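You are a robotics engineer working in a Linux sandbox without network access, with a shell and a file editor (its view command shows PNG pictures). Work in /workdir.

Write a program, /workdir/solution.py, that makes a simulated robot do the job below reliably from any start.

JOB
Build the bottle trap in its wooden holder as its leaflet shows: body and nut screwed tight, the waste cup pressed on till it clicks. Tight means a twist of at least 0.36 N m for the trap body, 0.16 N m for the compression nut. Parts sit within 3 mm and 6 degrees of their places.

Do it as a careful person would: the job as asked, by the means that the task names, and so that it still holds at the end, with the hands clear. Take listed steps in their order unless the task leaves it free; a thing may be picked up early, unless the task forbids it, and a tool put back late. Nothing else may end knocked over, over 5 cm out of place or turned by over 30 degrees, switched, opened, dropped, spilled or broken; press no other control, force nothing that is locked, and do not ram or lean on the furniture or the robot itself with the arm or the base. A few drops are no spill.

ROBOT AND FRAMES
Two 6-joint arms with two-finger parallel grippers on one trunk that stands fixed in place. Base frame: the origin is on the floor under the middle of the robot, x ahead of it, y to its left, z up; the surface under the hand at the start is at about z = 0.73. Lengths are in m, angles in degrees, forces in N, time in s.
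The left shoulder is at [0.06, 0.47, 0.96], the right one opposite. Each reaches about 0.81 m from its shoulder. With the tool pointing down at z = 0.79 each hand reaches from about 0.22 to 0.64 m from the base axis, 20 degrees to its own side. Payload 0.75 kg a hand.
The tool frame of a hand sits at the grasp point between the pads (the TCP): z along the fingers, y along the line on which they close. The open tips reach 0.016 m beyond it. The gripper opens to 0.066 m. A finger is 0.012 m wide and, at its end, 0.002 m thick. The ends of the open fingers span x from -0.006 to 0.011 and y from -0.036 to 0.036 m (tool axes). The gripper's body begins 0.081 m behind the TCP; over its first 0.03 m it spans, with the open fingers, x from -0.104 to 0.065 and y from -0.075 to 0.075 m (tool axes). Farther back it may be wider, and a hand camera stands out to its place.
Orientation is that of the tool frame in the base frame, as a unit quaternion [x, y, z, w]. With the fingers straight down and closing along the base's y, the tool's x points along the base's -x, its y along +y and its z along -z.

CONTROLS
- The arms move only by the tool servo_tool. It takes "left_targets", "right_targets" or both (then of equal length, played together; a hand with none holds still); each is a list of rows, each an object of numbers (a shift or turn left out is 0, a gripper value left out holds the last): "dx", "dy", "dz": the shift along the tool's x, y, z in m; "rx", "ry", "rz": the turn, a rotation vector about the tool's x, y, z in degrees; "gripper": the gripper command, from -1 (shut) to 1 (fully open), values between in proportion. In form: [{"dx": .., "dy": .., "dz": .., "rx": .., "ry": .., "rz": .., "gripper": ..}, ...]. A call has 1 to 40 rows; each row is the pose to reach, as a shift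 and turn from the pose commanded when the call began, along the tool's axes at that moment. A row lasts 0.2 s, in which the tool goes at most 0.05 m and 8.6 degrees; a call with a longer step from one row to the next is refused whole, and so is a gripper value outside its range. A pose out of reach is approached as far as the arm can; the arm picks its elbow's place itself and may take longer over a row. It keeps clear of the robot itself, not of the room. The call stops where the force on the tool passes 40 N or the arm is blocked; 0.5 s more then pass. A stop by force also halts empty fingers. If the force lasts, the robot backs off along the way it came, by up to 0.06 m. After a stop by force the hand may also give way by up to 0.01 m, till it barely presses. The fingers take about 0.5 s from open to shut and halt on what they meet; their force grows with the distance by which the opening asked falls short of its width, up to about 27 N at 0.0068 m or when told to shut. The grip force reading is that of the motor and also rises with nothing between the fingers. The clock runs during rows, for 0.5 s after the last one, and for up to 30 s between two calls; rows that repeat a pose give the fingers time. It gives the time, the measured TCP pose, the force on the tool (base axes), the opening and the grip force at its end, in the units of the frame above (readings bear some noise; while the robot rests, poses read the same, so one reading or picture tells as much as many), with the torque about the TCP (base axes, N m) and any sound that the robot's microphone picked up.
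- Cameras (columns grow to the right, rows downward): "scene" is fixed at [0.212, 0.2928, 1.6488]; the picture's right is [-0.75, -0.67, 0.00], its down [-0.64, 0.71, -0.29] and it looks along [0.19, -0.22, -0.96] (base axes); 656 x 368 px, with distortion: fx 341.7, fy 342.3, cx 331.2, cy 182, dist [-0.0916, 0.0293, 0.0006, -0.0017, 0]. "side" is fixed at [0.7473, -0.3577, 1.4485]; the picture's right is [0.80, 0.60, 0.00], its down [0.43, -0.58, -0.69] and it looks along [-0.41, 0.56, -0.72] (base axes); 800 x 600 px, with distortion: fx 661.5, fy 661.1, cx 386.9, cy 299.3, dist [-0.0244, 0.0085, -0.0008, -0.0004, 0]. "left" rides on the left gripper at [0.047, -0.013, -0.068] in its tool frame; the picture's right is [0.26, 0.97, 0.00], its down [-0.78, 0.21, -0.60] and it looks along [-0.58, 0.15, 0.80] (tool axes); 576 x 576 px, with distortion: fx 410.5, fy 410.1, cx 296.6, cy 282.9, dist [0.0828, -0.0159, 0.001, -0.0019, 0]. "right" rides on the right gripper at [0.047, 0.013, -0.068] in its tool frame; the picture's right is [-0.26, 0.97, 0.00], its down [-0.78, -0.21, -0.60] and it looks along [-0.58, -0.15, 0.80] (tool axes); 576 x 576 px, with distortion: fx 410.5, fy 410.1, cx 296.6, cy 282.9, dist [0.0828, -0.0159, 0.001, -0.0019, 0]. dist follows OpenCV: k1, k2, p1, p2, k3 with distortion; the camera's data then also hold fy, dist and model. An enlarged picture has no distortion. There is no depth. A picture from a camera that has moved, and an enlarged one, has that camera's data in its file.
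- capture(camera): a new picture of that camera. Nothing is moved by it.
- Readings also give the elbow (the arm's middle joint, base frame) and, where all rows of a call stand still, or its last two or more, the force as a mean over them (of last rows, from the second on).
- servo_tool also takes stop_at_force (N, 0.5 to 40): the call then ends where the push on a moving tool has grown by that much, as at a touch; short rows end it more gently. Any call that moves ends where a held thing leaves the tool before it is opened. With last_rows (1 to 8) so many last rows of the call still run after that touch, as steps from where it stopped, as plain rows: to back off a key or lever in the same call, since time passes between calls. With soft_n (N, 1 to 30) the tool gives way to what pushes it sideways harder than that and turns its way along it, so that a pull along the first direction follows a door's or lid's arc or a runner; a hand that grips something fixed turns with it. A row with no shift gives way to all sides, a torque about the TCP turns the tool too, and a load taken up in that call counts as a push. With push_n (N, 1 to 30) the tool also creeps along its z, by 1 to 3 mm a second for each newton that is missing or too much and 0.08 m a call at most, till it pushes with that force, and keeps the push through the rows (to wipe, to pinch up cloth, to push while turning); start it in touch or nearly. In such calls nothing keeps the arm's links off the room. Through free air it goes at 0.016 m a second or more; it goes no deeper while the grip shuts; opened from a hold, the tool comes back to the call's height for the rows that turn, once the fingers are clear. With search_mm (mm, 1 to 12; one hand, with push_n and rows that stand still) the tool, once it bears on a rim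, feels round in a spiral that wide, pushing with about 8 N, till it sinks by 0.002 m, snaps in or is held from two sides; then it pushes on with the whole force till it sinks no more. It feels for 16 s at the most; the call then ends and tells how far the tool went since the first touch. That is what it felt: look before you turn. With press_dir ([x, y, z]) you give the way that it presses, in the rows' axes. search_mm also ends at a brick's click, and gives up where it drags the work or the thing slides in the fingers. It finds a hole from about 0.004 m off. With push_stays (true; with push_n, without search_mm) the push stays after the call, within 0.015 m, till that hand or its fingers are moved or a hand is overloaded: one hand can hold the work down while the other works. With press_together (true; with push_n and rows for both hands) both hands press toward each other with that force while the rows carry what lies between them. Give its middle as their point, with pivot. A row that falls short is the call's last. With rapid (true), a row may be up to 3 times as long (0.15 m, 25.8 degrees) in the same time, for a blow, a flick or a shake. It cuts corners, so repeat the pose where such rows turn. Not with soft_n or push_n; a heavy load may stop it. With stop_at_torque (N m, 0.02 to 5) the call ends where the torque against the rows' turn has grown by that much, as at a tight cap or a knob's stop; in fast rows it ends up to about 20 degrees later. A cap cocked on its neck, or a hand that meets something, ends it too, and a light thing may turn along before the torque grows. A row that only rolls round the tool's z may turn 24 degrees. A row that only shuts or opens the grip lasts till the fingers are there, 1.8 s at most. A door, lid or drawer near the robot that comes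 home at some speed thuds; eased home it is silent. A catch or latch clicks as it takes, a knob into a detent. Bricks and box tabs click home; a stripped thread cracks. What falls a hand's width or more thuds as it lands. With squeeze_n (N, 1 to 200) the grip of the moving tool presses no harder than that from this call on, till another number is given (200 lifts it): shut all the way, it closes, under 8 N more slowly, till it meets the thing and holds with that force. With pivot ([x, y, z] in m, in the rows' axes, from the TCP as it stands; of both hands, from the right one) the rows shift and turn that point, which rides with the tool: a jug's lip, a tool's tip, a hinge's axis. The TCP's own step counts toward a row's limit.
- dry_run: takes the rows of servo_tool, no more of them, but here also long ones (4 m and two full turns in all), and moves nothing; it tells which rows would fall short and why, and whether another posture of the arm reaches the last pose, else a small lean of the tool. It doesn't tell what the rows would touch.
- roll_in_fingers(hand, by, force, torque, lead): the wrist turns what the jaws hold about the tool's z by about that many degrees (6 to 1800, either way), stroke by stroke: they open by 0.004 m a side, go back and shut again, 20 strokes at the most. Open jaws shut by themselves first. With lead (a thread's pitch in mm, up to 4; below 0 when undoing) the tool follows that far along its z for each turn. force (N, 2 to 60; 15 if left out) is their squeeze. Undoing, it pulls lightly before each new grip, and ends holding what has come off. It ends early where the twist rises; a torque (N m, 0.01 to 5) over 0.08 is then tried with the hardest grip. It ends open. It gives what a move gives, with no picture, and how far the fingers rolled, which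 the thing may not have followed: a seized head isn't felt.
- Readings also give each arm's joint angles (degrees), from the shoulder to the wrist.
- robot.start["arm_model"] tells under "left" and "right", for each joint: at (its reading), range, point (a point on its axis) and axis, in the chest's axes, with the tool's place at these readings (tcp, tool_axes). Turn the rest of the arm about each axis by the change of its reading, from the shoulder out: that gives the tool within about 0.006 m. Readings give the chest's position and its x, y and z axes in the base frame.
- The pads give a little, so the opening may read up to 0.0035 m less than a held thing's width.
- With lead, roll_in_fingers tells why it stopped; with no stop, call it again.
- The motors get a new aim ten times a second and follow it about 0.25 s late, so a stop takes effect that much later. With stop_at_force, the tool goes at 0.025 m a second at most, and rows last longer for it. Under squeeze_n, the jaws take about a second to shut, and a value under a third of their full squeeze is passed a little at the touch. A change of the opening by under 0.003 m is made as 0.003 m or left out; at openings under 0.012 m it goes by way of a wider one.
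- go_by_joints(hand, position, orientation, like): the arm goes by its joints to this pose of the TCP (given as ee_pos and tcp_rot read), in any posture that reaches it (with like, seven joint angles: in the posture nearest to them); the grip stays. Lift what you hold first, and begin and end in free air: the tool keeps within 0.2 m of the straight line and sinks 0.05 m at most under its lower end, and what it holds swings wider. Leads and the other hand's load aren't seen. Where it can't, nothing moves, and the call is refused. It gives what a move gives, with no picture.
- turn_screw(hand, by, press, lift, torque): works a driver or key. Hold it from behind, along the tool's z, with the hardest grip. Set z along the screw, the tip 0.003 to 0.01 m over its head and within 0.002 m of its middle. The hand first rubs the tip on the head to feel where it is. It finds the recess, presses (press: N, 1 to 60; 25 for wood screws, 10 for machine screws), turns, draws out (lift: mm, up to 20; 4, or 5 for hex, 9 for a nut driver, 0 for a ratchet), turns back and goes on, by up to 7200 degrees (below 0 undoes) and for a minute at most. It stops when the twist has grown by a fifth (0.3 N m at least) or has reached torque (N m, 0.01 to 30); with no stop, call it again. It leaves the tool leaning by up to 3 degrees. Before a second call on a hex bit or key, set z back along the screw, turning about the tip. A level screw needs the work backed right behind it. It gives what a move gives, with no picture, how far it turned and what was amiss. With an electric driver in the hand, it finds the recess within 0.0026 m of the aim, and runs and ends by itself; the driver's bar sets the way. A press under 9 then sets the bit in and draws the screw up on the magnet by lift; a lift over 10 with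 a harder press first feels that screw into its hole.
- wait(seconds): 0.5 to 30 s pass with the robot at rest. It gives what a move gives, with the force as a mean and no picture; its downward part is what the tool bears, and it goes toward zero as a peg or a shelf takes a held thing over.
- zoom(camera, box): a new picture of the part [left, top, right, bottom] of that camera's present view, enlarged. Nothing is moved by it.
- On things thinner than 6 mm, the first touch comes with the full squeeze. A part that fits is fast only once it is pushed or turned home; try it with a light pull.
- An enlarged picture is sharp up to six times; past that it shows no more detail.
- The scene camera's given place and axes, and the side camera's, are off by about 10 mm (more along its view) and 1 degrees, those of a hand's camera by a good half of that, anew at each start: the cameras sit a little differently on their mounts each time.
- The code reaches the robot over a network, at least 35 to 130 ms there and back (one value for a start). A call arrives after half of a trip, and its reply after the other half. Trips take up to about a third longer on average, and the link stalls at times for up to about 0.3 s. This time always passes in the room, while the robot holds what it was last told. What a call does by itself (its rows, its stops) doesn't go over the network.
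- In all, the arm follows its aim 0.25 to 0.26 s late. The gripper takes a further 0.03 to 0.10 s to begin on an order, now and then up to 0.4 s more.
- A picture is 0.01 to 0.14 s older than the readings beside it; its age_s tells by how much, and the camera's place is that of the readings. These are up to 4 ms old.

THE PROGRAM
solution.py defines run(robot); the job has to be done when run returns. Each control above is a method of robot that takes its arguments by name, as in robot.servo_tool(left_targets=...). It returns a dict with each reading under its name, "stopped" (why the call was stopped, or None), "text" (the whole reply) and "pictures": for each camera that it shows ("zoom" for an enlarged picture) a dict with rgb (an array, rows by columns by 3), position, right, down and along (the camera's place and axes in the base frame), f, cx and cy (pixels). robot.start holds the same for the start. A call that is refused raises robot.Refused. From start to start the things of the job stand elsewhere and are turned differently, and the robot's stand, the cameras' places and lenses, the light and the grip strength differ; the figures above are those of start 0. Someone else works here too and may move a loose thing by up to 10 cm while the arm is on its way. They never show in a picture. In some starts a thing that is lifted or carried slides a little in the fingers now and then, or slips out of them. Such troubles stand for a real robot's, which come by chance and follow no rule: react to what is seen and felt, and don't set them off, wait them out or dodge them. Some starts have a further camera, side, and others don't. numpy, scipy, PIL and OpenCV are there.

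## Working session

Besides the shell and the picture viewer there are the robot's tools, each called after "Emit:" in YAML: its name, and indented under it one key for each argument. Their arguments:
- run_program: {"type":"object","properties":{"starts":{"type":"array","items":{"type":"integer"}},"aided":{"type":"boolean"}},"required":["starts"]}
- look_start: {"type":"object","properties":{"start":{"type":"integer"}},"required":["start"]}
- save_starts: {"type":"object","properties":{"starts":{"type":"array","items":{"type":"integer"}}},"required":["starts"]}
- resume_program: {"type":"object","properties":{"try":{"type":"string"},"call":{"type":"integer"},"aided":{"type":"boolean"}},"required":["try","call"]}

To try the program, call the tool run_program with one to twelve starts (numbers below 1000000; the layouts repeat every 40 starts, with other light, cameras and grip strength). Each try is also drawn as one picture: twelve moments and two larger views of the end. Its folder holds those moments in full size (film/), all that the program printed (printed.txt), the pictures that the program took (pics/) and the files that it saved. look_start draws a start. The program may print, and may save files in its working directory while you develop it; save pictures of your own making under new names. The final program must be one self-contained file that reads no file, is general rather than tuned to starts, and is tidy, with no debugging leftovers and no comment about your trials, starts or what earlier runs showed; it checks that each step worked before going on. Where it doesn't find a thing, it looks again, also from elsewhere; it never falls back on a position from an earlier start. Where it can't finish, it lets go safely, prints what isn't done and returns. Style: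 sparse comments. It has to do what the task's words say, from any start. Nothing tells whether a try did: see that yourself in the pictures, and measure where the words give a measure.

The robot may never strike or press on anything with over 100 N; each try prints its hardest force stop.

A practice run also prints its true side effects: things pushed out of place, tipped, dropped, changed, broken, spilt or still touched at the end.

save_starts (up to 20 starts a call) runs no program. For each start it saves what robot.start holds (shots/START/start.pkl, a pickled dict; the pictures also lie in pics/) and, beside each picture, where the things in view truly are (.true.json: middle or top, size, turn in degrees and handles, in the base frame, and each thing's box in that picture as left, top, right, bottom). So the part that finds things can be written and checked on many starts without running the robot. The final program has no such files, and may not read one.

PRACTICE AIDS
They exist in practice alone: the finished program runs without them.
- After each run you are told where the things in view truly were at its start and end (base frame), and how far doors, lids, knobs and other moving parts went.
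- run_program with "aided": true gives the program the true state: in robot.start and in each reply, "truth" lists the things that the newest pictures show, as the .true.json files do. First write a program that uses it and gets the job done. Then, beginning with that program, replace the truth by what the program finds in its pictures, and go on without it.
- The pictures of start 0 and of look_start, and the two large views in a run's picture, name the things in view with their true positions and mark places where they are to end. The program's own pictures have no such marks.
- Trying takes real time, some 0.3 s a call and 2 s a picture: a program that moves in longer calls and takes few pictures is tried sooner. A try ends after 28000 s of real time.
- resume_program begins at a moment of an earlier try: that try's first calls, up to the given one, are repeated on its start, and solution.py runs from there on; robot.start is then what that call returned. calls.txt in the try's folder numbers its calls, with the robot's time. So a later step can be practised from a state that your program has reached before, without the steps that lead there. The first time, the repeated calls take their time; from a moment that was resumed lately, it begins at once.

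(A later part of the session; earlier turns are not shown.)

```bash
cd /workdir; cat src/p2_arm.py src/p3_hand.py
```

```text
from p0_geo import *


# -------------------------------------------------------------------- arms

class Arm:
    """One arm: kinematics with a learnt error model, and motion that allows for joint friction."""

    JOINTS = [0, 1, 3, 4, 5, 6]
    # joint offsets, sag, base shift and turn, camera shift and turn
    SPREAD = np.r_[np.array([0.5, 0.5, 0.5, 3, 1.5, 1]) * DEG, [0.3 * DEG] * 3, 20 * MM, 20 * MM, 6 * MM, 0.1 * DEG, 0.1 * DEG, 2 * DEG,
                   [0.5 * MM] * 3, [0.4 * DEG] * 3]

    def __init__(self, robot, side):
        self.robot, self.side = robot, side
        self.sign = 1 if side == 'left' else -1
        model = robot.start['arm_model'][side]
        points = apply(pose(np.array(robot.start['chest axes']).T, robot.start['chest position']),
                       np.vstack([model['point'], model['tcp']]))
        self.shoulder = points[1]
        self.upper, self.fore, self.hand = (norm(points[b] - points[a]) for a, b in ((1, 3), (3, 5), (5, 7)))
        rise = points[3] - points[1]
        self.mirror = np.where([1, 0, 0, 1, 0, 1], -np.sign(model['axis'][0][2]), 1)
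        waist, pitch = np.radians(model['at'][:2]) * self.mirror[:2]
        self.bend = np.arctan2(rise[0] * np.cos(waist) - rise[1] * np.sin(waist), rise[2]) - pitch
        self.limits = np.radians(model['range'])[self.JOINTS]
        self.error = np.zeros(len(self.SPREAD))
        right, along = np.array([0.2564 * self.sign, 0.9666, 0]), np.array([-0.5779, 0.1531 * self.sign, 0.8016])
        self.mount = pose(Rotation.from_matrix(np.c_[right, np.cross(along, right), along]).as_matrix(),
                          [0.0476, -0.0126 * self.sign, -0.0683])
        self.sightings, self.sounds = [], ''
        self.trim = np.zeros(6)
        self.read(robot.start)
        self.sync()

    # kinematics

    def chain(self, q):
        """Elbow, wrist and tool frames of the ideal arm."""
        q = np.moveaxis(np.asarray(q), -1, 0)
        elbow = shift(*self.shoulder) @ spin(2, -q[0]) @ spin(1, q[1] + self.bend) @ shift(z=self.upper)
        wrist = elbow @ spin(1, q[2] - self.bend) @ shift(z=self.fore) @ spin(2, -q[3])
        return elbow, wrist, wrist @ spin(1, q[4]) @ spin(2, -q[5]) @ shift(z=self.hand)

    def ideal(self, q):
        return self.chain(q)[2]

    def ideal_joints(self, T):
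        w = T[..., :3, 3] - self.hand * T[..., :3, 2] - self.shoulder
        d = norm(w, axis=-1)
        knee = np.arccos(np.clip((d ** 2 - self.upper ** 2 - self.fore ** 2) / (2 * self.upper * self.fore), -1, 1))
        q0, q2 = -heading(w), knee + self.bend
        q1 = (np.arccos(w[..., 2] / d) - self.bend
              - np.arctan2(self.fore * np.sin(knee), self.upper + self.fore * np.cos(knee)))
        R = spin(1, -q1 - q2) @ spin(2, q0) @ T
        return np.stack([q0, q1, q2, -heading(R[..., 2]), lean_of(R), -np.arctan2(R[..., 2, 1], -R[..., 2, 0])], -1)

    def levers(self, q):
        """How far out the elbow, the wrist and the tool are from the shoulder."""
        out = spin(2, -np.asarray(q)[..., 0])[..., :3, 0]
        return [((T[..., :3, 3] - self.shoulder) * out).sum(-1) for T in self.chain(q)]

    def offsets(self, q, error):
        e, w, t = self.levers(q)
        zero = 0 * e
        return error[:6] + np.stack([zero, error[6] * (e + w + t), error[7] * (w + t - 2 * e), zero,
                                     error[8] * 3 * (t - w), zero], -1)

    def stand(self, error):
        return shift(*self.shoulder) @ twist(error[9:15]) @ shift(*-self.shoulder)

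    def tool_at(self, q, error=None):
        error = self.error if error is None else error
        return self.stand(error) @ self.ideal(q + self.offsets(q, error))

    def joints_for(self, T):
        q = self.ideal_joints(inv(self.stand(self.error)) @ T)
        return q - self.offsets(q, self.error)

    def reaches(self, q, margin=1.5 * DEG):
        inside = ((q > self.limits[:, 0] + margin) & (q < self.limits[:, 1] - margin)).all(-1)
        return (inside & (q[..., 2] > self.bend + 14 * DEG) & (q[..., 2] < 140 * DEG) & (np.abs(q[..., 3]) < 110 * DEG)
                & (q[..., 4] > 8 * DEG))

    def jacobian(self, q, point=(0, 0, 0)):
        T = self.ideal(q + np.vstack([np.zeros(6), 1e-6 * np.eye(6)])) @ shift(*point)
        return np.c_[T[1:, :3, 3] - T[0, :3, 3], rotvec(T[1:, :3, :3] @ T[0, :3, :3].T)].T / 1e-6

    @property
    def tool(self):
        return self.tool_at(self.q)

    @property
    def camera(self):
        return self.mount @ twist(self.error[15:])

    def calibrate(self, loose=False):
        """Fits the error model to all sightings; loose: the camera's place on the hand is not yet known."""
        q, seen, place, weight = (np.array(column) for column in zip(*self.sightings))
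        spread = self.SPREAD.copy()
        spread[15:18] *= 12 if loose else 1

        def misfit(x):
            error = x * spread
            D = inv(place) @ self.tool_at(q, error) @ self.mount @ twist(error[15:]) @ inv(seen) @ place
            return np.r_[np.einsum('nij,nj->ni', weight, untwist(D)).ravel(), x]

        self.error = least_squares(misfit, self.error / spread, loss='soft_l1' if loose else 'cauchy').x * spread

    # readings

    def read(self, reply):
        self.reply = reply
        self.sounds += str(reply.get('heard', ''))
        self.width = reply[self.side + '_grip_width']
        T = pose(Rotation.from_quat(reply[self.side + '_tcp_rot']).as_matrix(), reply[self.side + '_ee_pos'])
        q = np.radians(reply[self.side + '_joint angles'])[self.JOINTS] * self.mirror
        F, scale = self.ideal(q), np.r_[[0.15 * MM] * 3, [0.05 * DEG] * 3]
        J = self.jacobian(q) / scale[:, None]
        gap = np.r_[T[:3, 3] - F[:3, 3], rotvec(T[:3, :3] @ F[:3, :3].T)] / scale
        self.q = q + np.linalg.solve(J.T @ J + np.eye(6) / (0.05 * DEG) ** 2, J.T @ gap)
        return reply

    # motion

    def friction(self, q):
        """How far the command has to lead each joint to move it backward (row 0) or forward (row 1)."""
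        e, w, t = self.levers(q)
        side = 0.39 * np.sin(q[1] + q[2]) * np.sin(q[3]) * np.sin(q[4])
        back = [-0.17, -0.6 - 2.6 * e - 3.1 * w, -0.8, side - 0.18, -0.25 - 1.5 * (t - w), -0.2]
        forth = [0.15, 0.44 - 0.9 * e - 0.55 * w - 0.5 * t, 0.04, side + 0.18, 0.25 - 1.5 * (t - w), 0.2]
        return np.radians([back, forth]) + self.trim

    def sync(self):
        """Sets the command afresh, in the middle of the friction band: it drifts, and a stop leaves it unknown."""
        self.aim = self.q + self.friction(self.q).mean(0)
        T = self.ideal(self.aim)
        with suppress(self.robot.Refused):
            self.read(self.robot.go_by_joints(hand=self.side, position=T[:3, 3].tolist(),
                                              orientation=Rotation.from_matrix(T[:3, :3]).as_quat().tolist(),
                                              like=np.insert(self.q * self.mirror / DEG, 2, 0).tolist()))

    def row_size(self, path):
        """How many rows each step of a joint path is worth."""
        T = self.ideal(path)
        steps = untwist(inv(T[:-1]) @ T[1:])
        return np.maximum(norm(steps[:, :3], axis=1) / (45 * MM), norm(steps[:, 3:], axis=1) / (8.2 * DEG))

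    def send(self, aims, grip=None):
        """Plays joint commands as rows of servo_tool."""
        aims = np.vstack([self.aim, aims])
        aims = np.vstack([np.linspace(a, b, int(size) + 2)[1:]
                          for a, b, size in zip(aims, aims[1:], self.row_size(aims))])
        for first in range(0, len(aims), 40):
            steps = untwist(inv(self.ideal(self.aim)) @ self.ideal(aims[first:first + 40]))
            rows = [dict(zip(('dx', 'dy', 'dz', 'rx', 'ry', 'rz'), np.r_[d[:3], d[3:] / DEG].tolist())) for d in steps]
            if grip is not None:
                rows = [dict(row, gripper=float(np.clip(grip / 0.033 - 1, -1, 1))) for row in rows]
            reply = self.read(self.robot.servo_tool(**{self.side + '_targets': rows}))
            self.aim = aims[first + len(rows) - 1].copy()
            halt = reply['stopped'] or next((key for key in reply if key.startswith(self.side + ' hand')), None)
            if halt:
                self.sync()
                raise Trouble('the %s arm was stopped: %s' % (self.side, halt))

    def follow(self, path, grip=None):
        """Takes the joints along a path, the command leading each by its friction."""
        at, lead, way, aims = self.q.copy(), self.aim - self.q, np.zeros(6), []
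        for q in path:
            moving = np.abs(q - at) > 0.04 * DEG
            way = np.where(moving, np.sign(q - at), way)
            band = self.friction(q)
            wanted = np.where(way > 0, band[1], np.where(way < 0, band[0], np.clip(lead, *band)))
            if np.abs(wanted - lead).max() > 0.5 * DEG:
                aims += [at + (lead + wanted) / 2, at + wanted]
            lead, at = wanted, np.where(moving, q, at)
            aims.append(at + lead)
        self.send(aims + aims[-1:], grip)

    def line(self, T, step=15 * MM, grip=None):
        A = self.tool
        count = int(max(norm(T[:3, 3] - A[:3, 3]) / step, norm(rotvec(T[:3, :3] @ A[:3, :3].T)) / (5 * DEG))) + 1
        self.follow(self.joints_for(np.array([between(A, T, (k + 1) / count) for k in range(count)])), grip)

    def paced(self, path, slowness=1):
        """Points of a fine joint path that lie a row apart."""
        sizes = np.maximum(1.25 * self.row_size(path), np.abs(np.diff(path, axis=0)).max(1) / (9 * DEG))
        gone = np.r_[0, np.cumsum(sizes * slowness + 1e-9)]
        stops = np.linspace(0, gone[-1], int(gone[-1]) + 2)[1:]
        return np.array([np.interp(stops, gone, joint) for joint in path.T]).T
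from p1_vision import *
from p2_arm import *


# ------------------------------------------------------------------- hands

OPEN = 66 * MM
LEAD = 2 * MM
JAM = 0.45
TIPS = np.array([3.6, 0, 14.7]) * MM
PADS = shift(*TIPS)


def screwed(T, centre, angles):
    """A pose after clockwise turns down the thread about an upright axis."""
    poses = shift(*centre) @ spin(2, -angles) @ shift(*-centre) @ T
    poses[..., 2, 3] -= LEAD * angles / (2 * np.pi)
    return poses


def frame_in(lens, camera, point, radius):
    """The zoom box that shows a ball round a point."""
    size, X = np.array(lens['rgb'].shape[1::-1]), apply(inv(camera), point)
    half = size / 2 * np.clip(2 * radius * lens['f'] / X[2] / size.min(), 1 / 6, 1)
    middle = np.clip(X[:2] / X[2] * lens['f'] + [lens['cx'], lens['cy']], half, size - half)
    return np.r_[middle - half, middle + half].tolist()


class Hand(Arm):
    """An arm with its gripper and camera."""

    STIFFNESS = np.array([118, 126, 196, 33, 86, 20.0])

    def __init__(self, robot, side):
        super().__init__(robot, side)
        self.lens, self.load, self.backdrop = robot.start['pictures'][side], None, None

    def look(self, point=None, radius=None, screens=()):
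        camera = self.tool @ self.camera
        if point is None:
            picture = self.robot.capture(camera=self.side)['pictures'][self.side]
        else:
            box = frame_in(self.lens, camera, point, radius)
            picture = self.robot.zoom(camera=self.side, box=box)['pictures']['zoom']
        view = View(picture, camera, [(finger_solids(self.width), self.tool)] + list(screens))
        view.backdrop = self.backdrop = view.backdrop if self.backdrop is None else self.backdrop
        return view

    def find_mount(self, views):
        """Places the camera on the hand by where it sees the open fingers."""
        rgb = np.median([view.rgb for view in views], 0).astype(np.uint8)
        view = View(dict({key: self.lens[key] for key in ('position', 'right', 'down', 'along', 'f', 'cx', 'cy')},
                         rgb=rgb), self.camera)
        spread = [5 * MM] * 3 + [0.5 * DEG] * 3
        found = max((search(view, finger_outline(self.width), shift(z=z * MM), spread, 10 * MM)
                     for z in range(-12, 13, 3)), key=lambda found: found.score)
        self.mount = inv(found.pose) @ self.camera if found.score > 0.8 else self.camera
        self.error[15:] = 0

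    def sight(self, q, view, found, place):
        """Notes where the camera was, from its view of a fixed thing whose place is known."""
        seen = place @ inv(found.pose) @ view.camera
        cover = inv(found.information + np.eye(6)) + np.diag([0.2 * MM] * 3 + [0.08 * DEG] * 3) ** 2
        self.sightings.append((q, seen, place, np.linalg.cholesky(inv(cover)).T))

    def grip(self, width):
        self.relax()
        self.send([self.aim] * 2, width)

    def relax(self):
        """Centres the command in the friction band, so that the arm doesn't creep."""
        middle = self.q + self.friction(self.q).mean(0)
        self.send([(self.aim + middle) / 2, middle])

    def miss(self, T, point):
        return apply(self.tool, point) - apply(T, point)

    def steer(self, T, point, weights=(1, 1, 1)):
        """Goes to a pose nearby, and trims the command by what is still missing there."""
        self.line(T)
        gap = np.r_[-self.miss(T, point) * weights, rotvec(T[:3, :3] @ self.tool[:3, :3].T)]
        J = self.jacobian(self.q, point)
        self.trim = np.clip(self.trim + 0.3 * np.linalg.solve(J.T @ J + 1e-3 * np.eye(6), J.T @ gap),
                            -0.5 * DEG, 0.5 * DEG)

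    def settle(self, T, point=TIPS, within=0.6 * MM, slack=2.5 * MM, tries=6):
        """Centres a point of the tool over its place in a pose; its height is corrected only beyond some slack."""
        for _ in range(tries):
            miss = self.miss(T, point)
            off = abs(miss[2]) > slack
            if norm(miss[:2]) < within and not off:
                break
            self.steer(shift(z=np.clip(miss[2] - 0.4 * MM, -0.7 * slack, 0.4 * slack)) @ T, point, (1, 1, 0.5 * off))

    def lower(self, T, point=TIPS, step=2.5 * MM, patience=3, feel=0.0):
        """Lets the tool down to a pose in small steps; where it is held up, it feels about. Returns what is left."""
        lowest, stalls = self.miss(T, point)[2], 0
        while lowest > 0 and stalls < patience:
            aside = feel * np.sqrt(max(stalls - 1, 0)) * np.array([np.cos(2.4 * stalls), np.sin(2.4 * stalls)])
            height = max(lowest - step, -0.5 * MM) - min(stalls, 3) * MM
            self.steer(shift(*aside, height) @ T, point, (1, 1, 0))
            height = self.miss(T, point)[2]
            lowest, stalls = min(lowest, height), 0 if height < lowest - 0.7 * MM else stalls + 1
        return lowest

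    def bear_down(self, T, force):
        """Presses the fingertips down with a force, keeping them in line with a pose."""
        q = self.joints_for(shift(z=self.miss(T, TIPS)[2]) @ T)
        lead, band = -force * self.jacobian(q, TIPS)[2] / self.STIFFNESS, self.friction(q)
        lead += band.mean(0) + np.clip(lead / (0.3 * DEG), -1, 1) * (band[1] - band[0]) / 2
        self.send(np.linspace(self.aim, q + lead, 4)[[1, 2, 3, 3]])
        return norm(self.reply[self.side + '_wrist_force'])

    def twist(self):
        """The clockwise torque of the last joint."""
        wrench = np.r_[self.reply[self.side + '_wrist_force'], self.reply[self.side + '_torque']]
        return self.jacobian(self.q)[:, 5] @ wrench

    def wind(self, T, centre, angle, free, step, torque):
        """Turns a gripped screw part till it resists, in small steps past a free angle. Returns angle and torque."""
        gone = reached = 0
        while gone < angle and reached <= torque:
            loose = gone + 15 * DEG < free
            last, gone = gone, min(gone + (15 * DEG if loose else step), angle)
            angles = np.linspace(last, gone, int((gone - last) / (6 * DEG)) + 2)[1:]
            self.follow(self.joints_for(screwed(T, centre, angles)))
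            reached = self.twist()
            if loose and reached < JAM:
                reached = 0
        return gone, reached
```

```bash
cd /workdir; cat src/p4_survey.py
```

```text
from p3_hand import *


# ------------------------------------------------------------------ survey

CORNER, EXTENT = np.array([0.86, 0.5]), np.array([0.7, 1.0])
PARTS = ('bowl', 'bowl seal', 'body', 'tube', 'tube seal', 'nut', 'cup', 'strainer')
SEALS = ('bowl seal', 'tube seal')
SUPPORTS = ('holder', 'seal rest', 'tube stand')
LOOSE = [name for name in SHAPES if name not in ('holder', 'leaflet')]


def resting(name, lean=0, roll=0):
    """The pose of a thing that touches the table with its axis leaning, its middle over the origin."""
    T = spin(1, lean * DEG) @ spin(2, roll * DEG) @ shift(*-MIDDLE[name])
    return shift(z=-apply(T, CORNERS[name])[:, 2].min()) @ T


def around_axis(T, period, step):
    return [spin(2, angle * DEG) @ T for angle in np.arange(-period / 2, period / 2, step)] or [T]


# The usual ways in which a thing rests on the table, each with the turn after which it looks the same.
RESTS = {name: [(resting(name), 0)] for name in SHAPES}
RESTS.update({name: [(resting(name), period)] for name, period in zip(SUPPORTS, (180, 180, 90))})
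RESTS['body'] = [(resting('body', lean, roll), 360) for lean, roll in ((0, 0), (90, 77), (90, -77))]
RESTS['tube'].append((resting('tube', 86.5), 360))


def attitudes(name):
    """For each lean of its axis, the poses in which a part that has fallen may lie."""
    for lean in (0, 20, 45, 68, 86, 110, 131, 155, 180)[:4 if name in SEALS else None]:
        count = 24 if name == 'body' else round(24 * np.sin(lean * DEG))
        for roll in (77, -77) if name == 'body' and lean % 180 else (0,):
            yield around_axis(resting(name, lean, roll), 360 * bool(count), 360 / max(count, 1))


# A circle (radius, height) on each thing, and how much lighter and how much redder than the table it is there.
PLAIN = (-0.55, -0.11)
WHITE, GREY, BLACK = ((0.3, 2), PLAIN), ((-0.35, 0.45), PLAIN), ((-2, -0.1), PLAIN)
BLUE, WOOD = ((-1.5, 1), (-2, -0.45)), ((0, 0.6), (-0.05, 0.4))
SKINS = {'bowl': (22.5, 60, WHITE), 'bowl seal': (27.3, 4, BLACK), 'body': (20, 45, WHITE), 'tube': (14.3, 104, GREY),
         'tube seal': (18.4, 6, BLUE), 'nut': (21, 24, WHITE), 'cup': (28, 39, ((-0.3, 2), PLAIN)),
         'strainer': (3, 28.8, ((-0.8, 2), PLAIN)), 'tank cap': (8, 18, BLACK), 'drip dish': (34, 16, BLUE),
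         'bristle head': (20, 28, WOOD), 'tube stand': (24, 10, WOOD)}


def from_above(views, cell):
    """Joins views from one point into one that looks straight down."""
    def lens(view):
        return np.array([[view.f, 0, view.centre[0]], [0, view.f, view.centre[1]], [0, 0, 1]]) @ view.camera[:3, :3].T

    eye, (rows, columns) = views[0].eye, (EXTENT / cell).astype(int)
    cy, cx = (CORNER - eye[:2]) / cell
    plan = dict(position=eye, right=[0, -1, 0], down=[-1, 0, 0], along=[0, 0, -1], f=(eye[2] - TABLE) / cell,
                cx=cx, cy=cy)
    flat, canvas = View(dict(plan, rgb=np.zeros((1, 1, 3), np.uint8))), np.zeros((rows, columns, 4), np.uint8)
    for view in views:
        rgb = cv2.GaussianBlur(view.rgb, (0, 0), max(0.1, 0.4 * (view.f / flat.f - 1)))
        tile = cv2.warpPerspective(np.dstack([rgb, view.valid]), lens(flat) @ inv(lens(view)), (columns, rows))
        canvas = np.where(tile[..., 3:] > 0, tile, canvas)
    return View(dict(plan, rgb=canvas[..., :3].copy(), valid=canvas[..., 3].copy()), screens=views[0].screens)


def ballot(view, shape, T, cell):
    """For each place of a thing on the table, the share of its level edges that a view from above shows."""
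    eye = apply(inv(T), UP)
    P, D = (np.vstack(column) for column in zip(*(solid.edges(eye, 6 * MM) for solid in shape)))
    keep = np.abs(D @ T[2, :3]) < 0.5
    for solid in shape:
        keep &= ~solid.blocks(P, eye)
    P, D = apply(shift(*CORNER, TABLE) @ T, P[keep]), D[keep] @ T[:3, :3].T * [1, 1, 0]
    size, votes = tuple((EXTENT[::-1] / cell).astype(int)), 0
    for k, (x, y), z in zip(view.directions(P, D), view.pixels(P), P[:, 2]):
        scale = cell * view.f / (view.eye[2] - z)
        votes += cv2.warpAffine(view.ridges[k], np.array([[scale, 0, x], [0, scale, y]]), size,
                                flags=cv2.WARP_INVERSE_MAP | cv2.INTER_NEAREST)
    return votes / len(P)


def loose_spread(T, rise=4 * MM):
    """How unsure the pose of a resting thing is, in its own axes."""
    upward = np.abs(T[2, :3]) > 0.7
    return np.r_[np.where(upward, rise, 6 * MM), np.where(upward, 0.15, 0.004 if upward[2] else 0.08)]


def colour_votes(view, name, T):
    """At how many of the points where a thing's colour should show it does, and at how many it doesn't."""
    (radius, z, ranges), a = SKINS[name], np.arange(24) * np.pi / 12
    P = apply(T, np.c_[radius * np.cos(a), radius * np.sin(a), 0 * a + z] * MM)
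    x, y = view.pixels(P[view.shows(P) & view.open_to(P, view.screens)]).round().astype(int).T
    tones, (low, high) = (view.tones[y, x] - view.backdrop)[:, :2], np.transpose(ranges)
    right = ((low < tones) & (tones < high)).all(1)
    return right.sum(), (~right).sum()


def merit(view, name, found):
    """How well a match agrees with a view from above, in its edges and in its colour."""
    right, wrong = colour_votes(view, name, found.pose) if name in SKINS else (1, 0)
    return found.score * min(1, found.share / 0.7) * (1 if right > wrong else 0.65)


def turned(view, name, T, most):
    """Turns a pose about its axis till the bowl's hexagon or the body's outlet matches, if the view shows that well."""
    def worth(found):
        return found.score * min(1, found.count / 30)

    if len(SHAPES[name]) == 1:
        return T
    view, spread = copy(view), [0.2 * MM] * 3 + [1e-3, 1e-3, 0.1]
    view.screens = view.screens + [(SHAPES[name][:1], T)]
    angles = np.arange(-30, 30, 6) if name == 'bowl' else np.arange(-most, most + 1, 6)
    found = max((fit(view, SHAPES[name][1:], T @ turn, spread, (7, 4, 3)) for turn in spin(2, angles * DEG)), key=worth)
    return T @ spin(2, heading((inv(T) @ found.pose)[:3, 0])) if worth(found) > 0.45 else T


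def identify(view, name, starts, spread, span, turn):
    """The best match of a part in a close view, up to a span and a turn (degrees) from some guesses, and its worth."""
    def worth(found, view):
        right, wrong = colour_votes(view, name, found.pose) if name in SEALS else (24, 0)
        above_table = apply(found.pose, CORNERS[name])[:, 2].min() > TABLE - 9 * MM
        return found.score * min(1, found.share / 0.25) * (above_table and right > 4 + 2 * wrong)

    shape, rough = SHAPES[name], view.shrunk(norm(apply(starts[0], MIDDLE[name]) - view.eye) / (0.4 * MM))
    if len(starts) > 40:
        starts = sorted(starts, key=lambda T: -slide(rough, shape, T, span)[0].max())[:30]
    matches = sorted((search(rough, shape, T, spread, span, count=2) for T in starts), key=lambda found: -worth(found, rough))
    matches = [fit(view, shape, fit(rough, shape, found.pose, spread, (6, 3)).pose, spread, (6, 4, 3))
               for found in matches[:4]]
    found = max(matches, key=lambda found: worth(found, view))
    found = fit(view, shape, turned(view, name, found.pose, turn), spread, (4, 3))
    return found.pose, worth(found, view)


def candidates(coarse, fine, name, families=None, rise=6 * MM, cell=2.5 * MM):
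    """Matches of a thing anywhere on the table, in some families of poses or else in its usual ones."""
    for poses in families or [around_axis(rest, period, 10) for rest, period in RESTS[name]]:
        votes = np.array([ballot(coarse, SHAPES[name], T, cell) for T in poses])
        for x, y in peaks(votes.max(0), 4 if len(poses) > 1 else 10, 6):
            low = np.maximum([y - 4, x - 4], 0)
            near = votes[:, low[0]:y + 5, low[1]:x + 5]
            for k in np.argsort(-near.max((1, 2)))[:1 + len(poses) // 12]:
                cells = low + np.unravel_index(near[k].argmax(), near[k].shape)
                T = shift(*CORNER - cell * cells, TABLE) @ poses[k]
                yield fit(fine, SHAPES[name], T, loose_spread(T, rise), (8, 4, 3))


def find_leaflet(view):
    """The foot of the leaflet is a long straight step from dark wood to pale card."""
    cell, tones = (view.eye[2] - TABLE) / view.f, view.tones[..., 0] - view.tones[..., 1]
    pale = np.clip((tones - view.backdrop[0] + view.backdrop[1]) / 0.5, 0, 1) * view.valid
    before = cv2.dilate(np.maximum(pale, 1.0 - view.valid), np.ones((12, 1)), anchor=(0, 0))
    foot, half = np.roll(pale, 1, 0) - np.roll(before, -1, 0), int(0.21 / cell)
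    best = 0.3, None
    for yaw in np.arange(-15, 15.1, 0.5) * DEG:
        line, across = np.zeros((101, 2 * half + 1), np.float32), np.arange(-half, half + 1)
        line[np.round(50 - across * np.tan(yaw)).astype(int), half + across] = 1 / len(across)
        _, strength, _, (x, y) = cv2.minMaxLoc(cv2.filter2D(foot, -1, line, borderType=cv2.BORDER_CONSTANT))
        if strength > best[0]:
            best = strength, shift(*CORNER - cell * np.array([y, x]), TABLE) @ spin(2, yaw)
    return best[1]


class World:
    """Where the things are. Its frame is the scene camera's, set right by the holder; the arms are fitted to it."""

    def __init__(self, robot):
        self.robot, self.things, self.fixed = robot, {}, ['holder']
        self.lens = robot.start['pictures']['scene']
        self.camera = View(self.lens).given

    def stacked(self, name):
        """Whether a part is on the holder or on what has been built there."""
        return (name in PARTS and name in self.things
                and norm((apply(self.things[name], MIDDLE[name]) - self.things['holder'][:3, 3])[:2]) < 35 * MM)

    def screens(self):
        return [(SHAPES[name], self.things[name]) for name in PARTS if self.stacked(name)]

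    def usual(self, name):
        """Whether a thing is known to rest on the table in one of its usual ways."""
        return (name in self.things and not self.stacked(name)
                and any(abs(lean_of(self.things[name]) - lean_of(rest)) < 12 * DEG for rest, _ in RESTS[name]))

    def overview(self, width):
        """Enlarged pictures from the scene camera that together cover the table to either side of the holder."""
        view = View(self.lens, self.camera)
        middle = self.things.get('holder', np.eye(4))[1, 3]
        x, y = np.mgrid[0.2:0.76:0.02, -width:width + 0.01:0.02]
        u = np.clip(view.pixels(np.c_[x.ravel(), y.ravel() + middle, 0 * x.ravel() + TABLE]), 0, view.size)
        box = view.size / np.clip((view.eye[2] - TABLE) / view.f / (0.6 * MM), 1, 6)
        columns, rows = (np.linspace(low, high - size, int((high - low) / size / 0.97) + 1)
                         for low, high, size in zip(u.min(0), u.max(0), box))
        return [self.robot.zoom(camera='scene', box=np.r_[a, b, [a, b] + box].tolist())['pictures']['zoom']
                for a in columns for b in rows if ((u > [a, b]) & (u < [a, b] + box)).all(1).sum() > 3]

    def scene(self, pictures):
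        return [View(picture, self.camera, self.screens()) for picture in pictures]

    def first_survey(self):
        pictures = self.overview(0.46)
        fine, coarse = (from_above(self.scene(pictures), cell) for cell in (0.6 * MM, 1.3 * MM))
        found = max(candidates(coarse, fine, 'holder', rise=30 * MM), key=lambda found: merit(fine, 'holder', found))
        found = fit(fine, SHAPES['holder'], found.pose, [0.03] * 3 + [0.012, 0.012, 0.05], (6, 4, 3))
        if merit(fine, 'holder', found) < 0.55:
            raise Trouble('the holder is not to be seen')
        place = found.pose[:3, 3] + self.camera[:3, 2] * (TABLE - found.pose[2, 3]) / self.camera[2, 2]
        self.things = {'holder': shift(*place) @ spin(2, heading(found.pose[:3, 0]))}
        self.camera = self.things['holder'] @ inv(found.pose) @ self.camera
        self.take_in(self.scene(pictures), LOOSE)

    def survey(self):
        return self.take_in(self.scene(self.overview(0.36)), [name for name in LOOSE if name not in PARTS or self.usual(name)])

    def cover(self, mask, view, name, T):
        cv2.fillConvexPoly(mask, cv2.convexHull(view.pixels(apply(T, CORNERS[name])).astype(np.int32)), 1)

    def take_in(self, views, names):
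        """Places those of some loose things that the views show in a usual pose, and returns their names."""
        fine, coarse = from_above(views, 0.6 * MM), from_above(views, 1.3 * MM)
        if 'leaflet' not in self.things and find_leaflet(coarse) is not None:
            self.things['leaflet'] = find_leaflet(coarse)
        matches, seen, taken = [], {}, np.zeros_like(fine.valid)
        for name in names:
            T = self.things.get(name)
            found = [] if T is None else [fit(fine, SHAPES[name], T, loose_spread(T), (8, 4, 3))]
            if not found or merit(fine, name, found[0]) < 0.66:
                found += candidates(coarse, fine, name)
            matches += [(merit(fine, name, match), name, match.pose) for match in found]
        for name in self.things.keys() - {'leaflet', *SUPPORTS, *names}:
            if not self.stacked(name):
                self.cover(taken, fine, name, self.things[name])
        for score, name, T in sorted(matches, key=lambda match: -match[0] - 0.3 * (match[1] in PARTS)):
            middle = apply(T, MIDDLE[name])
            x, y = np.clip(fine.pixels(middle), 0, fine.size - 1).astype(int)
            barred = any(self.gap(middle[None], other) < 0 for other in ('leaflet', 'holder') if other in self.things)
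            if score > 0.54 and name not in seen and not barred and (name in SUPPORTS or not taken[y, x]):
                seen[name] = T
                if name not in SUPPORTS:
                    self.cover(taken, fine, name, T)
        for name in sorted(seen, key=lambda name: name not in SUPPORTS):
            self.things[name] = self.grounded(name, seen[name], fine.eye)
        return set(seen)

    def leads(self, views, name, least):
        """Places, the likeliest first, where the views show what may be a part that lies anyhow."""
        fine, coarse = from_above(views, 0.6 * MM), from_above(views, 1.3 * MM)
        for view in fine, coarse:
            taken = np.zeros_like(view.valid)
            for other in self.things.keys() - set(SUPPORTS):
                self.cover(taken, view, other, self.things[other])
            view.valid[cv2.dilate(taken, np.ones((3, 3))) > 0] = 0
        matches = [(merit(fine, name, found), found.pose) for found in candidates(coarse, fine, name, attitudes(name))]
        places = []
        for score, T in sorted(matches, key=lambda match: -match[0]):
            middle = apply(T, MIDDLE[name])
            if score > least and all(norm(middle - place) > 40 * MM for place in places):
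                places.append(middle)
                yield self.grounded(name, T, fine.eye)

    def grounded(self, name, T, eye):
        """Moves a pose along the sight line until the thing rests on the table or on what lies under it."""
        sight = eye - apply(T, MIDDLE[name])
        T = shift(*sight / sight[2] * (TABLE - apply(T, CORNERS[name])[:, 2].min())) @ T
        under = [] if name in SUPPORTS else [other for other in SUPPORTS if other in self.things]
        for _ in range(50):
            foot = apply(shift(z=0.3 * MM) @ T, CORNERS[name] * [0.8, 0.8, 1])
            if all(self.gap(foot, other).min() > 0 for other in under):
                break
            T = shift(*sight / sight[2] * 0.5 * MM) @ T
        return T

    def gap(self, P, name):
        P = apply(inv(self.things[name]), P)
        return np.min([solid.gap(P) for solid in SHAPES[name][:3]], 0)
```

```bash
cd /workdir; cat src/p5_plan.py
```

```text
from p4_survey import *


# ---------------------------------------------------------------- planning

TURNS = spin(2, np.arange(36) * 10 * DEG)
BACK = 45 * MM


class Hold:
    """A way to hold a part (mm): pads at a height on its axis, or aside on its wall, and fingers pitched from the axis.

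    flat: the wall is pinched by its faces, with the fingers pitched from the radius."""

    def __init__(self, height, width, pitches, aside=0, flat=False, frame=np.eye(4)):
        self.height, self.width, self.opening = height * MM, width * MM, min(width * MM + 12 * MM, OPEN)
        self.pitches = np.radians(np.array(pitches))
        rise = 5 * np.abs(np.sin(self.pitches)) * (aside and not flat)
        poses = [[TURNS @ shift(0, side * aside * MM, (height + up) * MM) @ spin(0, -side * flat * np.pi / 2)
                  @ spin(1, np.pi - pitch) for side in ((1, -1) if aside else (1,))]
                 for pitch, up in zip(self.pitches, rise)]
        self.poses = frame @ np.reshape(poses, (len(pitches), -1, 4, 4)) @ inv(PADS)


def backed(T, distance=BACK):
    """Tool poses drawn back along the fingers, or straight up where the camera is on the lower side."""
    way = unit(np.stack([np.minimum(T[..., 2, 0], 0), 0 * T[..., 2, 1], np.minimum(T[..., 2, 2], -0.4)], -1))
    T = T.copy()
    T[..., :3, 3] += distance * np.einsum('...ij,...j->...i', T[..., :3, :3], way)
    return T


def pitches(least, most):
    return [pitch for pitch in range(-most, most + 1, 10) if abs(pitch) >= least]


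# The first hold of each part is the one by which it is fitted; the others serve to set it down elsewhere.
HOLDS = {'bowl': [Hold(51.5, 49, range(20, 71, 10)), Hold(51.5, 49, range(-70, 11, 10)), Hold(30, 54.3, pitches(90, 150))],
         'bowl seal': [Hold(2.5, 4.3, pitches(0, 30), 27.35), Hold(2, 4, pitches(0, 60), 25, flat=True)],
         'body': [Hold(73.5, 41.8, pitches(0, 70)), Hold(73.5, 41.8, pitches(80, 90)), Hold(9, 59.2, pitches(90, 160)),
                  Hold(45, 35, pitches(0, 80), frame=OUTLET)],
         'tube': [Hold(94, 32, pitches(0, 70)), Hold(45, 32, pitches(50, 130)), Hold(15, 32, pitches(110, 180))],
         'tube seal': [Hold(3.2, 4.1, pitches(0, 30), 18.45), Hold(3, 6, pitches(0, 60), 16.5, flat=True)],
         'nut': [Hold(13, 53.4, pitches(0, 60)), Hold(12, 53.4, pitches(70, 150))],
         'cup': [Hold(33, 60, pitches(0, 60)), Hold(7.5, 39, pitches(80, 150))],
         'strainer': [Hold(23.5, 13.7, pitches(0, 40)), Hold(24.5, 13.7, pitches(50, 90)), Hold(5.6, 47, pitches(70, 130))]}

# Other leans (degrees) in which a part can be let go, so that it ends upright or on its side.
SIDEWAYS = {'bowl': (84.2,), 'bowl seal': (35, 50), 'tube seal': (35, 50), 'nut': (90,), 'cup': (68.2, 85),
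            'strainer': (30, 50)}

NECK, BARREL, KNURL = Hold(73.5, 41.8, pitches(0, 30)), Hold(48, 58, pitches(0, 30)), Hold(13, 53.4, pitches(0, 30))
STRADDLES = {'bowl seal': Hold(63, 52, pitches(0, 30)), 'tube seal': Hold(108, 35.5, pitches(0, 30))}
POKE = Hold(42, 0, pitches(0, 20))

# Each part's place: the thing it goes onto, and the heights on that thing (mm) at which the part's foot is
# when the two meet, when it comes to rest, and when it is home.
Seat = namedtuple('Seat', 'on mouth rest home')
SEATS = {'bowl': Seat('holder', 24, 8.5, 8.5), 'bowl seal': Seat('bowl', 60, 43.8, 43.8),
         'body': Seat('bowl', 60, 52.7, 47.5), 'tube': Seat('body', 80, 15.3, 15.3),
         'tube seal': Seat('tube', 105, 67.8, 67.8), 'nut': Seat('tube', 84, 59.5, 54.5),
         'cup': Seat('tube', 105, 92.5, 91), 'strainer': Seat('cup', 37, 23.4, 23.4)}

# The leaflet has the outlet on the right, and the body gets tight 913 degrees after its thread takes.
OUTLET_AT_FIRST = (-90 + 913) * DEG
OUTLET_AMISS = 20


def hand_balls(opening, sign):
    """Balls (x, y, z, radius) that stand for a gripper in the tool frame."""
    balls = []
    for back in (0, 5, 11, 18, 26, 35, 45, 56, 68, 80):
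        t, margin = min(back / 68, 1), min(back / 12, 2.5)
        xs, ys = np.linspace(-1.5 - 24 * t, 8.5 + 16 * t, 2 if back < 20 else 3), (6 * t, 2.5 + 0.42 * back)
        balls += [(x, side * (opening / MM / 2 + y), 16.3 - back, margin) for x in xs for y in ys for side in (-1, 1)]
    balls += [(x, y, z, 12) for x in (-31, 24) for y in np.linspace(-69, 69, 9) for z in (-75, -102)]
    balls += [(-3, y, z, 12) for y in (-69, 69) for z in (-75, -102)]
    balls += [(x, -13 * sign, z, 15) for x in (40, 52) for z in (-75, -88)]
    balls += [(x, y, z, 14) for x, z in ((-64, -108), (-88, -103), (-105, -118), (-100, -138)) for y in (-16, 0, 16)]
    return np.array(balls + [(0, 0, z, 46) for z in (-135, -165, -195)]) * MM


class Planner(World):
    """Finds poses and ways in which an arm keeps clear of the things."""

    def __init__(self, robot):
        super().__init__(robot)
        self.hands = [Hand(robot, side) for side in ('left', 'right')]
        self.failures = []

    def gaps(self, hand, q, opening, but=(), load=None):
        """For each posture, how far the arm and its load (name, pose in the tool) stay from each thing."""
        balls = hand_balls(opening, hand.sign)
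        if load:
            balls = np.vstack([balls, np.pad(apply(load[1], CORNERS[load[0]][::3]), ((0, 0), (0, 1)))])
        elbow, wrist, _ = (T[:, None, :3, 3] for T in hand.chain(q))
        forearm = apply(hand.stand(hand.error), wrist + np.linspace(0, 0.6, 5)[:, None] * (elbow - wrist))
        P = np.concatenate([apply(hand.tool_at(q), balls[:, :3]), forearm], 1)
        radius = np.r_[balls[:, 3], [45 * MM] * 5]
        unseen = np.abs(P[..., 1] - self.things['holder'][1, 3]) > 0.44
        gaps = {'table': (P[..., 2] - radius - TABLE - 0.11 * unseen).min(1),
                'platform': (np.maximum(P[..., 0] - hand.error[9] - 0.188, P[..., 2] - 0.842) - radius).min(1)}
        for name in self.things.keys() - set(but):
            offset = P - apply(self.things[name], MIDDLE[name])
            near = np.einsum('ijk,ijk->ij', offset, offset) < (RADIUS[name] + radius + 40 * MM) ** 2
            each = np.ones(near.shape)
            each[near] = self.gap(P[near], name)
            gaps[name] = (each - radius).min(1)
        return gaps

    def clearance(self, hand, q, opening=OPEN, but=(), load=None):
        return np.min(list(self.gaps(hand, q, opening, but, load).values()), 0)

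    def costs(self, hand, tools, opening, but, lift=0.0):
        """How awkward each tool pose is, also when drawn back or lifted; inf if it is impossible."""
        shape, tools = tools.shape[:-2], tools.reshape(-1, 4, 4)
        stages = [tools, backed(tools, BACK / 2), backed(tools)] + [shift(z=lift) @ tools] * (lift > 0)
        q = hand.joints_for(np.array(stages))
        able = hand.reaches(q).all(0) & (np.ptp(q, axis=0).max(1) < 50 * DEG)
        stretch, wrist = (q[..., 2].min(0) - hand.bend) / DEG, q[..., 4].min(0) / DEG
        cost = (np.maximum(40 - stretch, 0) / 18) ** 2 + (np.maximum(42 - wrist, 0) / 16) ** 2
        cost += (q[0, :, 3] / (110 * DEG)) ** 2 + (q[0, :, 5] / (160 * DEG)) ** 8 + np.exp(q[0, :, 1] / DEG / 2 - 33.5)
        cost += sum(6 * (norm((tools - failed) * [1, 1, 1, 20], axis=(1, 2)) < 0.7) for failed in self.failures)
        for stage in q:
            if able.any():
                for name, gap in self.gaps(hand, stage[able], opening, but).items():
                    least, ample = (0.2 * MM, 4 * MM) if name in ('table', 'seal rest') else (2 * MM, 12 * MM)
                    cost[able] += np.where(gap < least, np.inf, 3 * (np.maximum(ample - gap, 0) / (10 * MM)) ** 2)
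                able &= np.isfinite(cost)
        return np.where(able, cost, np.inf).reshape(shape)

    def seat(self, name, height):
        """The upright pose of a part at a height (mm) on the thing that it goes onto."""
        turn = heading(self.things['holder'][:3, 0]) + OUTLET_AT_FIRST * (name == 'body')
        return shift(*apply(self.things[SEATS[name].on], height * MM * UP)) @ spin(2, turn)

    def seat_costs(self, hand, name, grasps):
        seat = SEATS[name]
        height = seat.mouth if name in SEALS else seat.rest
        return self.costs(hand, self.seat(name, height) @ grasps, HOLDS[name][0].opening, (name, seat.on),
                          (seat.mouth - height + 25) * MM)

    def fitting_costs(self, name):
        """For each hand and grasp, how awkward it is to bring a part to its seat."""
        hold, tables = HOLDS[name][0], []
        for hand in self.hands:
            as_held = self.seat_costs(hand, name, hold.poses)
            turned = np.sort(as_held.reshape(len(hold.pitches), -1, 36))[..., 5 if name == 'bowl' else 1].repeat(36, 1)
            cost = np.minimum(as_held, turned + OUTLET_AMISS) if name == 'body' else turned
            tables.append(cost + (hold.pitches[:, None] / (45 * DEG)) ** 2)
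        return tables

    def best_grasp(self, name, T, hold, onward, but=()):
        """The cheapest (cost, hand, hold, grasp) for a part at T, given each hand's costs of going on from there."""
        tools, options = T @ hold.poses, []
        for hand, later in zip(self.hands, onward):
            cost = later + np.zeros(tools.shape[:2])
            able = np.isfinite(cost) & (tools[..., 2, 2] < -0.3)
            cost[~able] = np.inf
            if able.any():
                X = apply(inv(backed(tools[able]) @ hand.camera) @ T, CORNERS[name][::5])
                in_sight = (np.abs(X[..., :2]) < 0.68 * X[..., 2:]).all(2).mean(1)
                cost[able] += self.costs(hand, tools[able], hold.opening, [name, *but], BACK)
                cost[able] += 40 * np.maximum(0.4 - in_sight, 0)
            options.append((cost.min(), hand, hold, hold.poses.reshape(-1, 4, 4)[cost.argmin()]))
        return min(options, key=lambda option: option[0])

    def grasp_on(self, name, hold, onward):
        """The best grasp on a part where it is; one that hangs on the stack is taken by its highest side."""
        T = self.things[name]
        if not self.stacked(name):
            return self.best_grasp(name, T, hold, onward)
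        heights = (T @ hold.poses @ PADS)[..., 2, 3]
        return self.best_grasp(name, T, hold, [cost + (heights.max(1, keepdims=True) - heights) / MM for cost in onward],
                               [SEATS[name].on])

    def direct_grasp(self, name):
        return self.grasp_on(name, HOLDS[name][0], self.fitting_costs(name))

    def any_grasp(self, name):
        """The best grasp for moving a part: from above, and with the fingers toward the part's foot if that can be."""
        def awkward(hold):
            return 2 + 2 * (self.things[name] @ hold.poses)[..., 2, 2] + 1.5 * (1 + hold.poses[..., 2, 2]) ** 2

        return min((self.grasp_on(name, hold, [awkward(hold)] * 2) for hold in HOLDS[name]), key=lambda option: option[0])

    @contextmanager
    def foreseeing(self, name, toward):
        """Builds the stack in thought until it is a part's turn, with the outlet toward a point."""
        things = dict(self.things)
        for part in PARTS[:PARTS.index(name)]:
            if part not in self.fixed:
                T = self.seat(part, SEATS[part].home)
                self.things[part] = shift(*T[:3, 3]) @ spin(2, heading(toward - T[:3, 3]))
        try:
            yield
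        finally:
            self.things = things

    def in_the_way(self, name):
        """Whether a part lies so near the holder that the growing stack would hit it or wall it in."""
        T = self.things[name]
        if norm((apply(T, MIDDLE[name]) - self.things['holder'][:3, 3])[:2]) > 0.15:
            return False
        with self.foreseeing(name, apply(T, MIDDLE[name])):
            P = apply(T, CORNERS[name])
            P = np.vstack([P, (P + np.roll(P, 16, 0)) / 2])
            hit = any(self.gap(P, part).min() < 12 * MM for part in PARTS[:PARTS.index(name)] if part not in self.fixed)
            later = self.any_grasp(name)[0]
        return hit or later > self.any_grasp(name)[0] + 3

    def free_spots(self, name):
        """Places on the table with room for a part, the roomiest first."""
        centre = self.things['holder'][:3, 3]
        x, y = np.mgrid[0.3:0.62:0.015, -0.24:0.241:0.015]
        P = np.c_[x.ravel(), y.ravel() + centre[1], 0 * x.ravel() + TABLE]
        room = np.min([self.gap(P + z * UP, other) for other in self.things if other != name
                       for z in (5 * MM, 25 * MM, 60 * MM)] + [norm(P - centre, axis=1) - 70 * MM], 0)
        while room.max() > RADIUS[name] + 5 * MM:
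            k = room.argmax()
            yield P[k], room[k] - RADIUS[name]
            room[norm(P - P[k], axis=1) < 50 * MM] = 0

    def station(self, hand, name, grasp, opening):
        """The best place on the table for a held part, and one from which it can be fitted if there is such."""
        tips = apply(grasp, hand_balls(opening, hand.sign)[:8, :3])

        def options_at(spot, room, rests):
            for rest in rests:
                turning = lean_of(rest) > DEG or name == 'body'
                rolls = TURNS[::18] if turning and name != 'body' else TURNS[:1]
                places = (shift(*spot) @ TURNS[::3, None] @ rest @ rolls).reshape(-1, 4, 4)
                drop = np.clip(TABLE + MM - apply(places, tips)[..., 2].min(1), 0, 12 * MM)
                places[:, 2, 3] += drop
                cost = self.costs(hand, places @ grasp, opening, [name], BACK) + drop / MM + max(0, 2 - room / (20 * MM))
                cost += lean_of(rest) + 4 * (lean_of(rest) > DEG and name in SIDEWAYS)
                yield from ((cost[k], places[k]) for k in np.argsort(cost)[:8 if turning else 1] if cost[k] < np.inf)

        def options(rests):
            return sum(islice(filter(None, (list(options_at(*spot, rests)) for spot in self.free_spots(name))), 6), [])

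        def total(option):
            with self.foreseeing(name, option[1][:3, 3]):
                return option[0] + min(self.best_grasp(name, option[1], HOLDS[name][0], onward)[0], 50)

        plumb = resting(name, lean_of(grasp @ spin(1, np.pi)) / DEG, -heading(grasp[:3, 2]) / DEG)
        choice = (options([rest for rest, _ in RESTS[name]] + [resting(name, lean) for lean in SIDEWAYS.get(name, ())])
                  or options([plumb]))
        if not choice:
            raise Trouble('there is no place to set the %s down' % name)
        with self.foreseeing(name, hand.shoulder):
            onward = self.fitting_costs(name)
        return min(choice, key=total)[1]

    def stroke(self, name, hold, span, allowed=True):
        """The best (hand, grasp, angle) for turning a part of the stack clockwise by up to span steps of 10 degrees."""
        best = np.inf, None, None, None
        for hand in self.hands:
            tools = shift(*self.things[name][:3, 3]) @ spin(2, heading(self.things[name][:3, 0])) @ hold.poses
            cost, q = self.costs(hand, tools, hold.opening, [name]), hand.joints_for(tools)
            cost += (hold.pitches[:, None] / (25 * DEG)) ** 2
            smooth = np.abs(q - np.roll(q, 1, 1)).max(2) < 30 * DEG
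            total = np.where(allowed, cost, np.inf)
            for steps in range(1, span + 1):
                total = total + np.where(np.roll(smooth, steps - 1, 1), np.roll(cost, steps, 1), np.inf)
                pitch, turn = np.unravel_index(total.argmin(), total.shape)
                worth = total.min() / (steps + 1) + 1.2 * span / steps
                if worth < best[0]:
                    best = worth, hand, hold.poses[pitch, turn], steps * 10 * DEG
        if best[1] is None:
            raise Trouble('no hand can turn the %s' % name)
        return best[1:]

    def route(self, hand, goal, opening):
        """Joint poses that lead to a goal over the things, slowly where there is little room."""
        low = np.maximum(hand.limits[:, 0] + DEG, [-9, -9, hand.bend + 12 * DEG, -9, 8 * DEG, -9])

        def exits(q):
            for back, rise in product((0, BACK), (0, 0.04, 0.08, 0.13, 0.2)):
                T = backed(hand.tool_at(q), back)
                stops = [T] * (back > 0) + [shift(z=rise) @ T] * (rise > 0)
                yield back + rise, [q] + [np.clip(hand.joints_for(S), low, hand.limits[:, 1] - DEG) for S in stops]

        best, but = (np.inf, None, None), hand.load[:1] if hand.load else ()
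        for first, last in sorted(product(exits(hand.q), exits(goal)), key=lambda ways: ways[0][0] + ways[1][0]):
            corners = first[1] + last[1][::-1]
            path = np.vstack([np.linspace(a, b, int(np.abs(b - a).max() / (2.5 * DEG)) + 3)
                              for a, b in zip(corners, corners[1:])])
            gap = self.clearance(hand, path, opening, but, hand.load)
            wanted = np.minimum(*(gap[k] + 0.08 * np.abs(path - path[k]).max(1) for k in (0, -1)))
            lack, danger = ((np.minimum(wanted, most) - gap).max() for most in (30 * MM, 6 * MM))
            if danger < 6 * MM and lack + 3 * danger < best[0]:
                best = lack + 3 * danger, path, gap
            if best[0] < 2 * MM:
                break
        if best[1] is None:
            raise Trouble('there is no clear way for the %s arm' % hand.side)
        return hand.paced(best[1], np.interp(best[2][1:], [10 * MM, 40 * MM], [3, 1]))

    def vantages(self, hand, point, distances, slants, lean, clear, count=1500):
        """Postures from which a hand's camera sees a point; slants and lean (degrees) bound sight line and fingers."""
        draw = np.random.default_rng(0).uniform
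        R = pointing(draw(-np.pi, np.pi, count), draw(0, lean * DEG, count), draw(-np.pi, np.pi, count))
        sight = unit((R @ hand.camera)[:, :3, 2] + 0.35 * R[:, :3, 2])
        R[:, :3, 3] = point - sight * draw(*distances, count)[:, None] - (R @ hand.camera)[:, :3, 3]
        q, slant = hand.joints_for(R), np.arccos(-sight[:, 2]) / DEG
        q = q[hand.reaches(q, 10 * DEG) & (q[:, 4] > 25 * DEG) & (slant > slants[0]) & (slant < slants[1])]
        return q[self.clearance(hand, q) > clear] if len(q) else q
```

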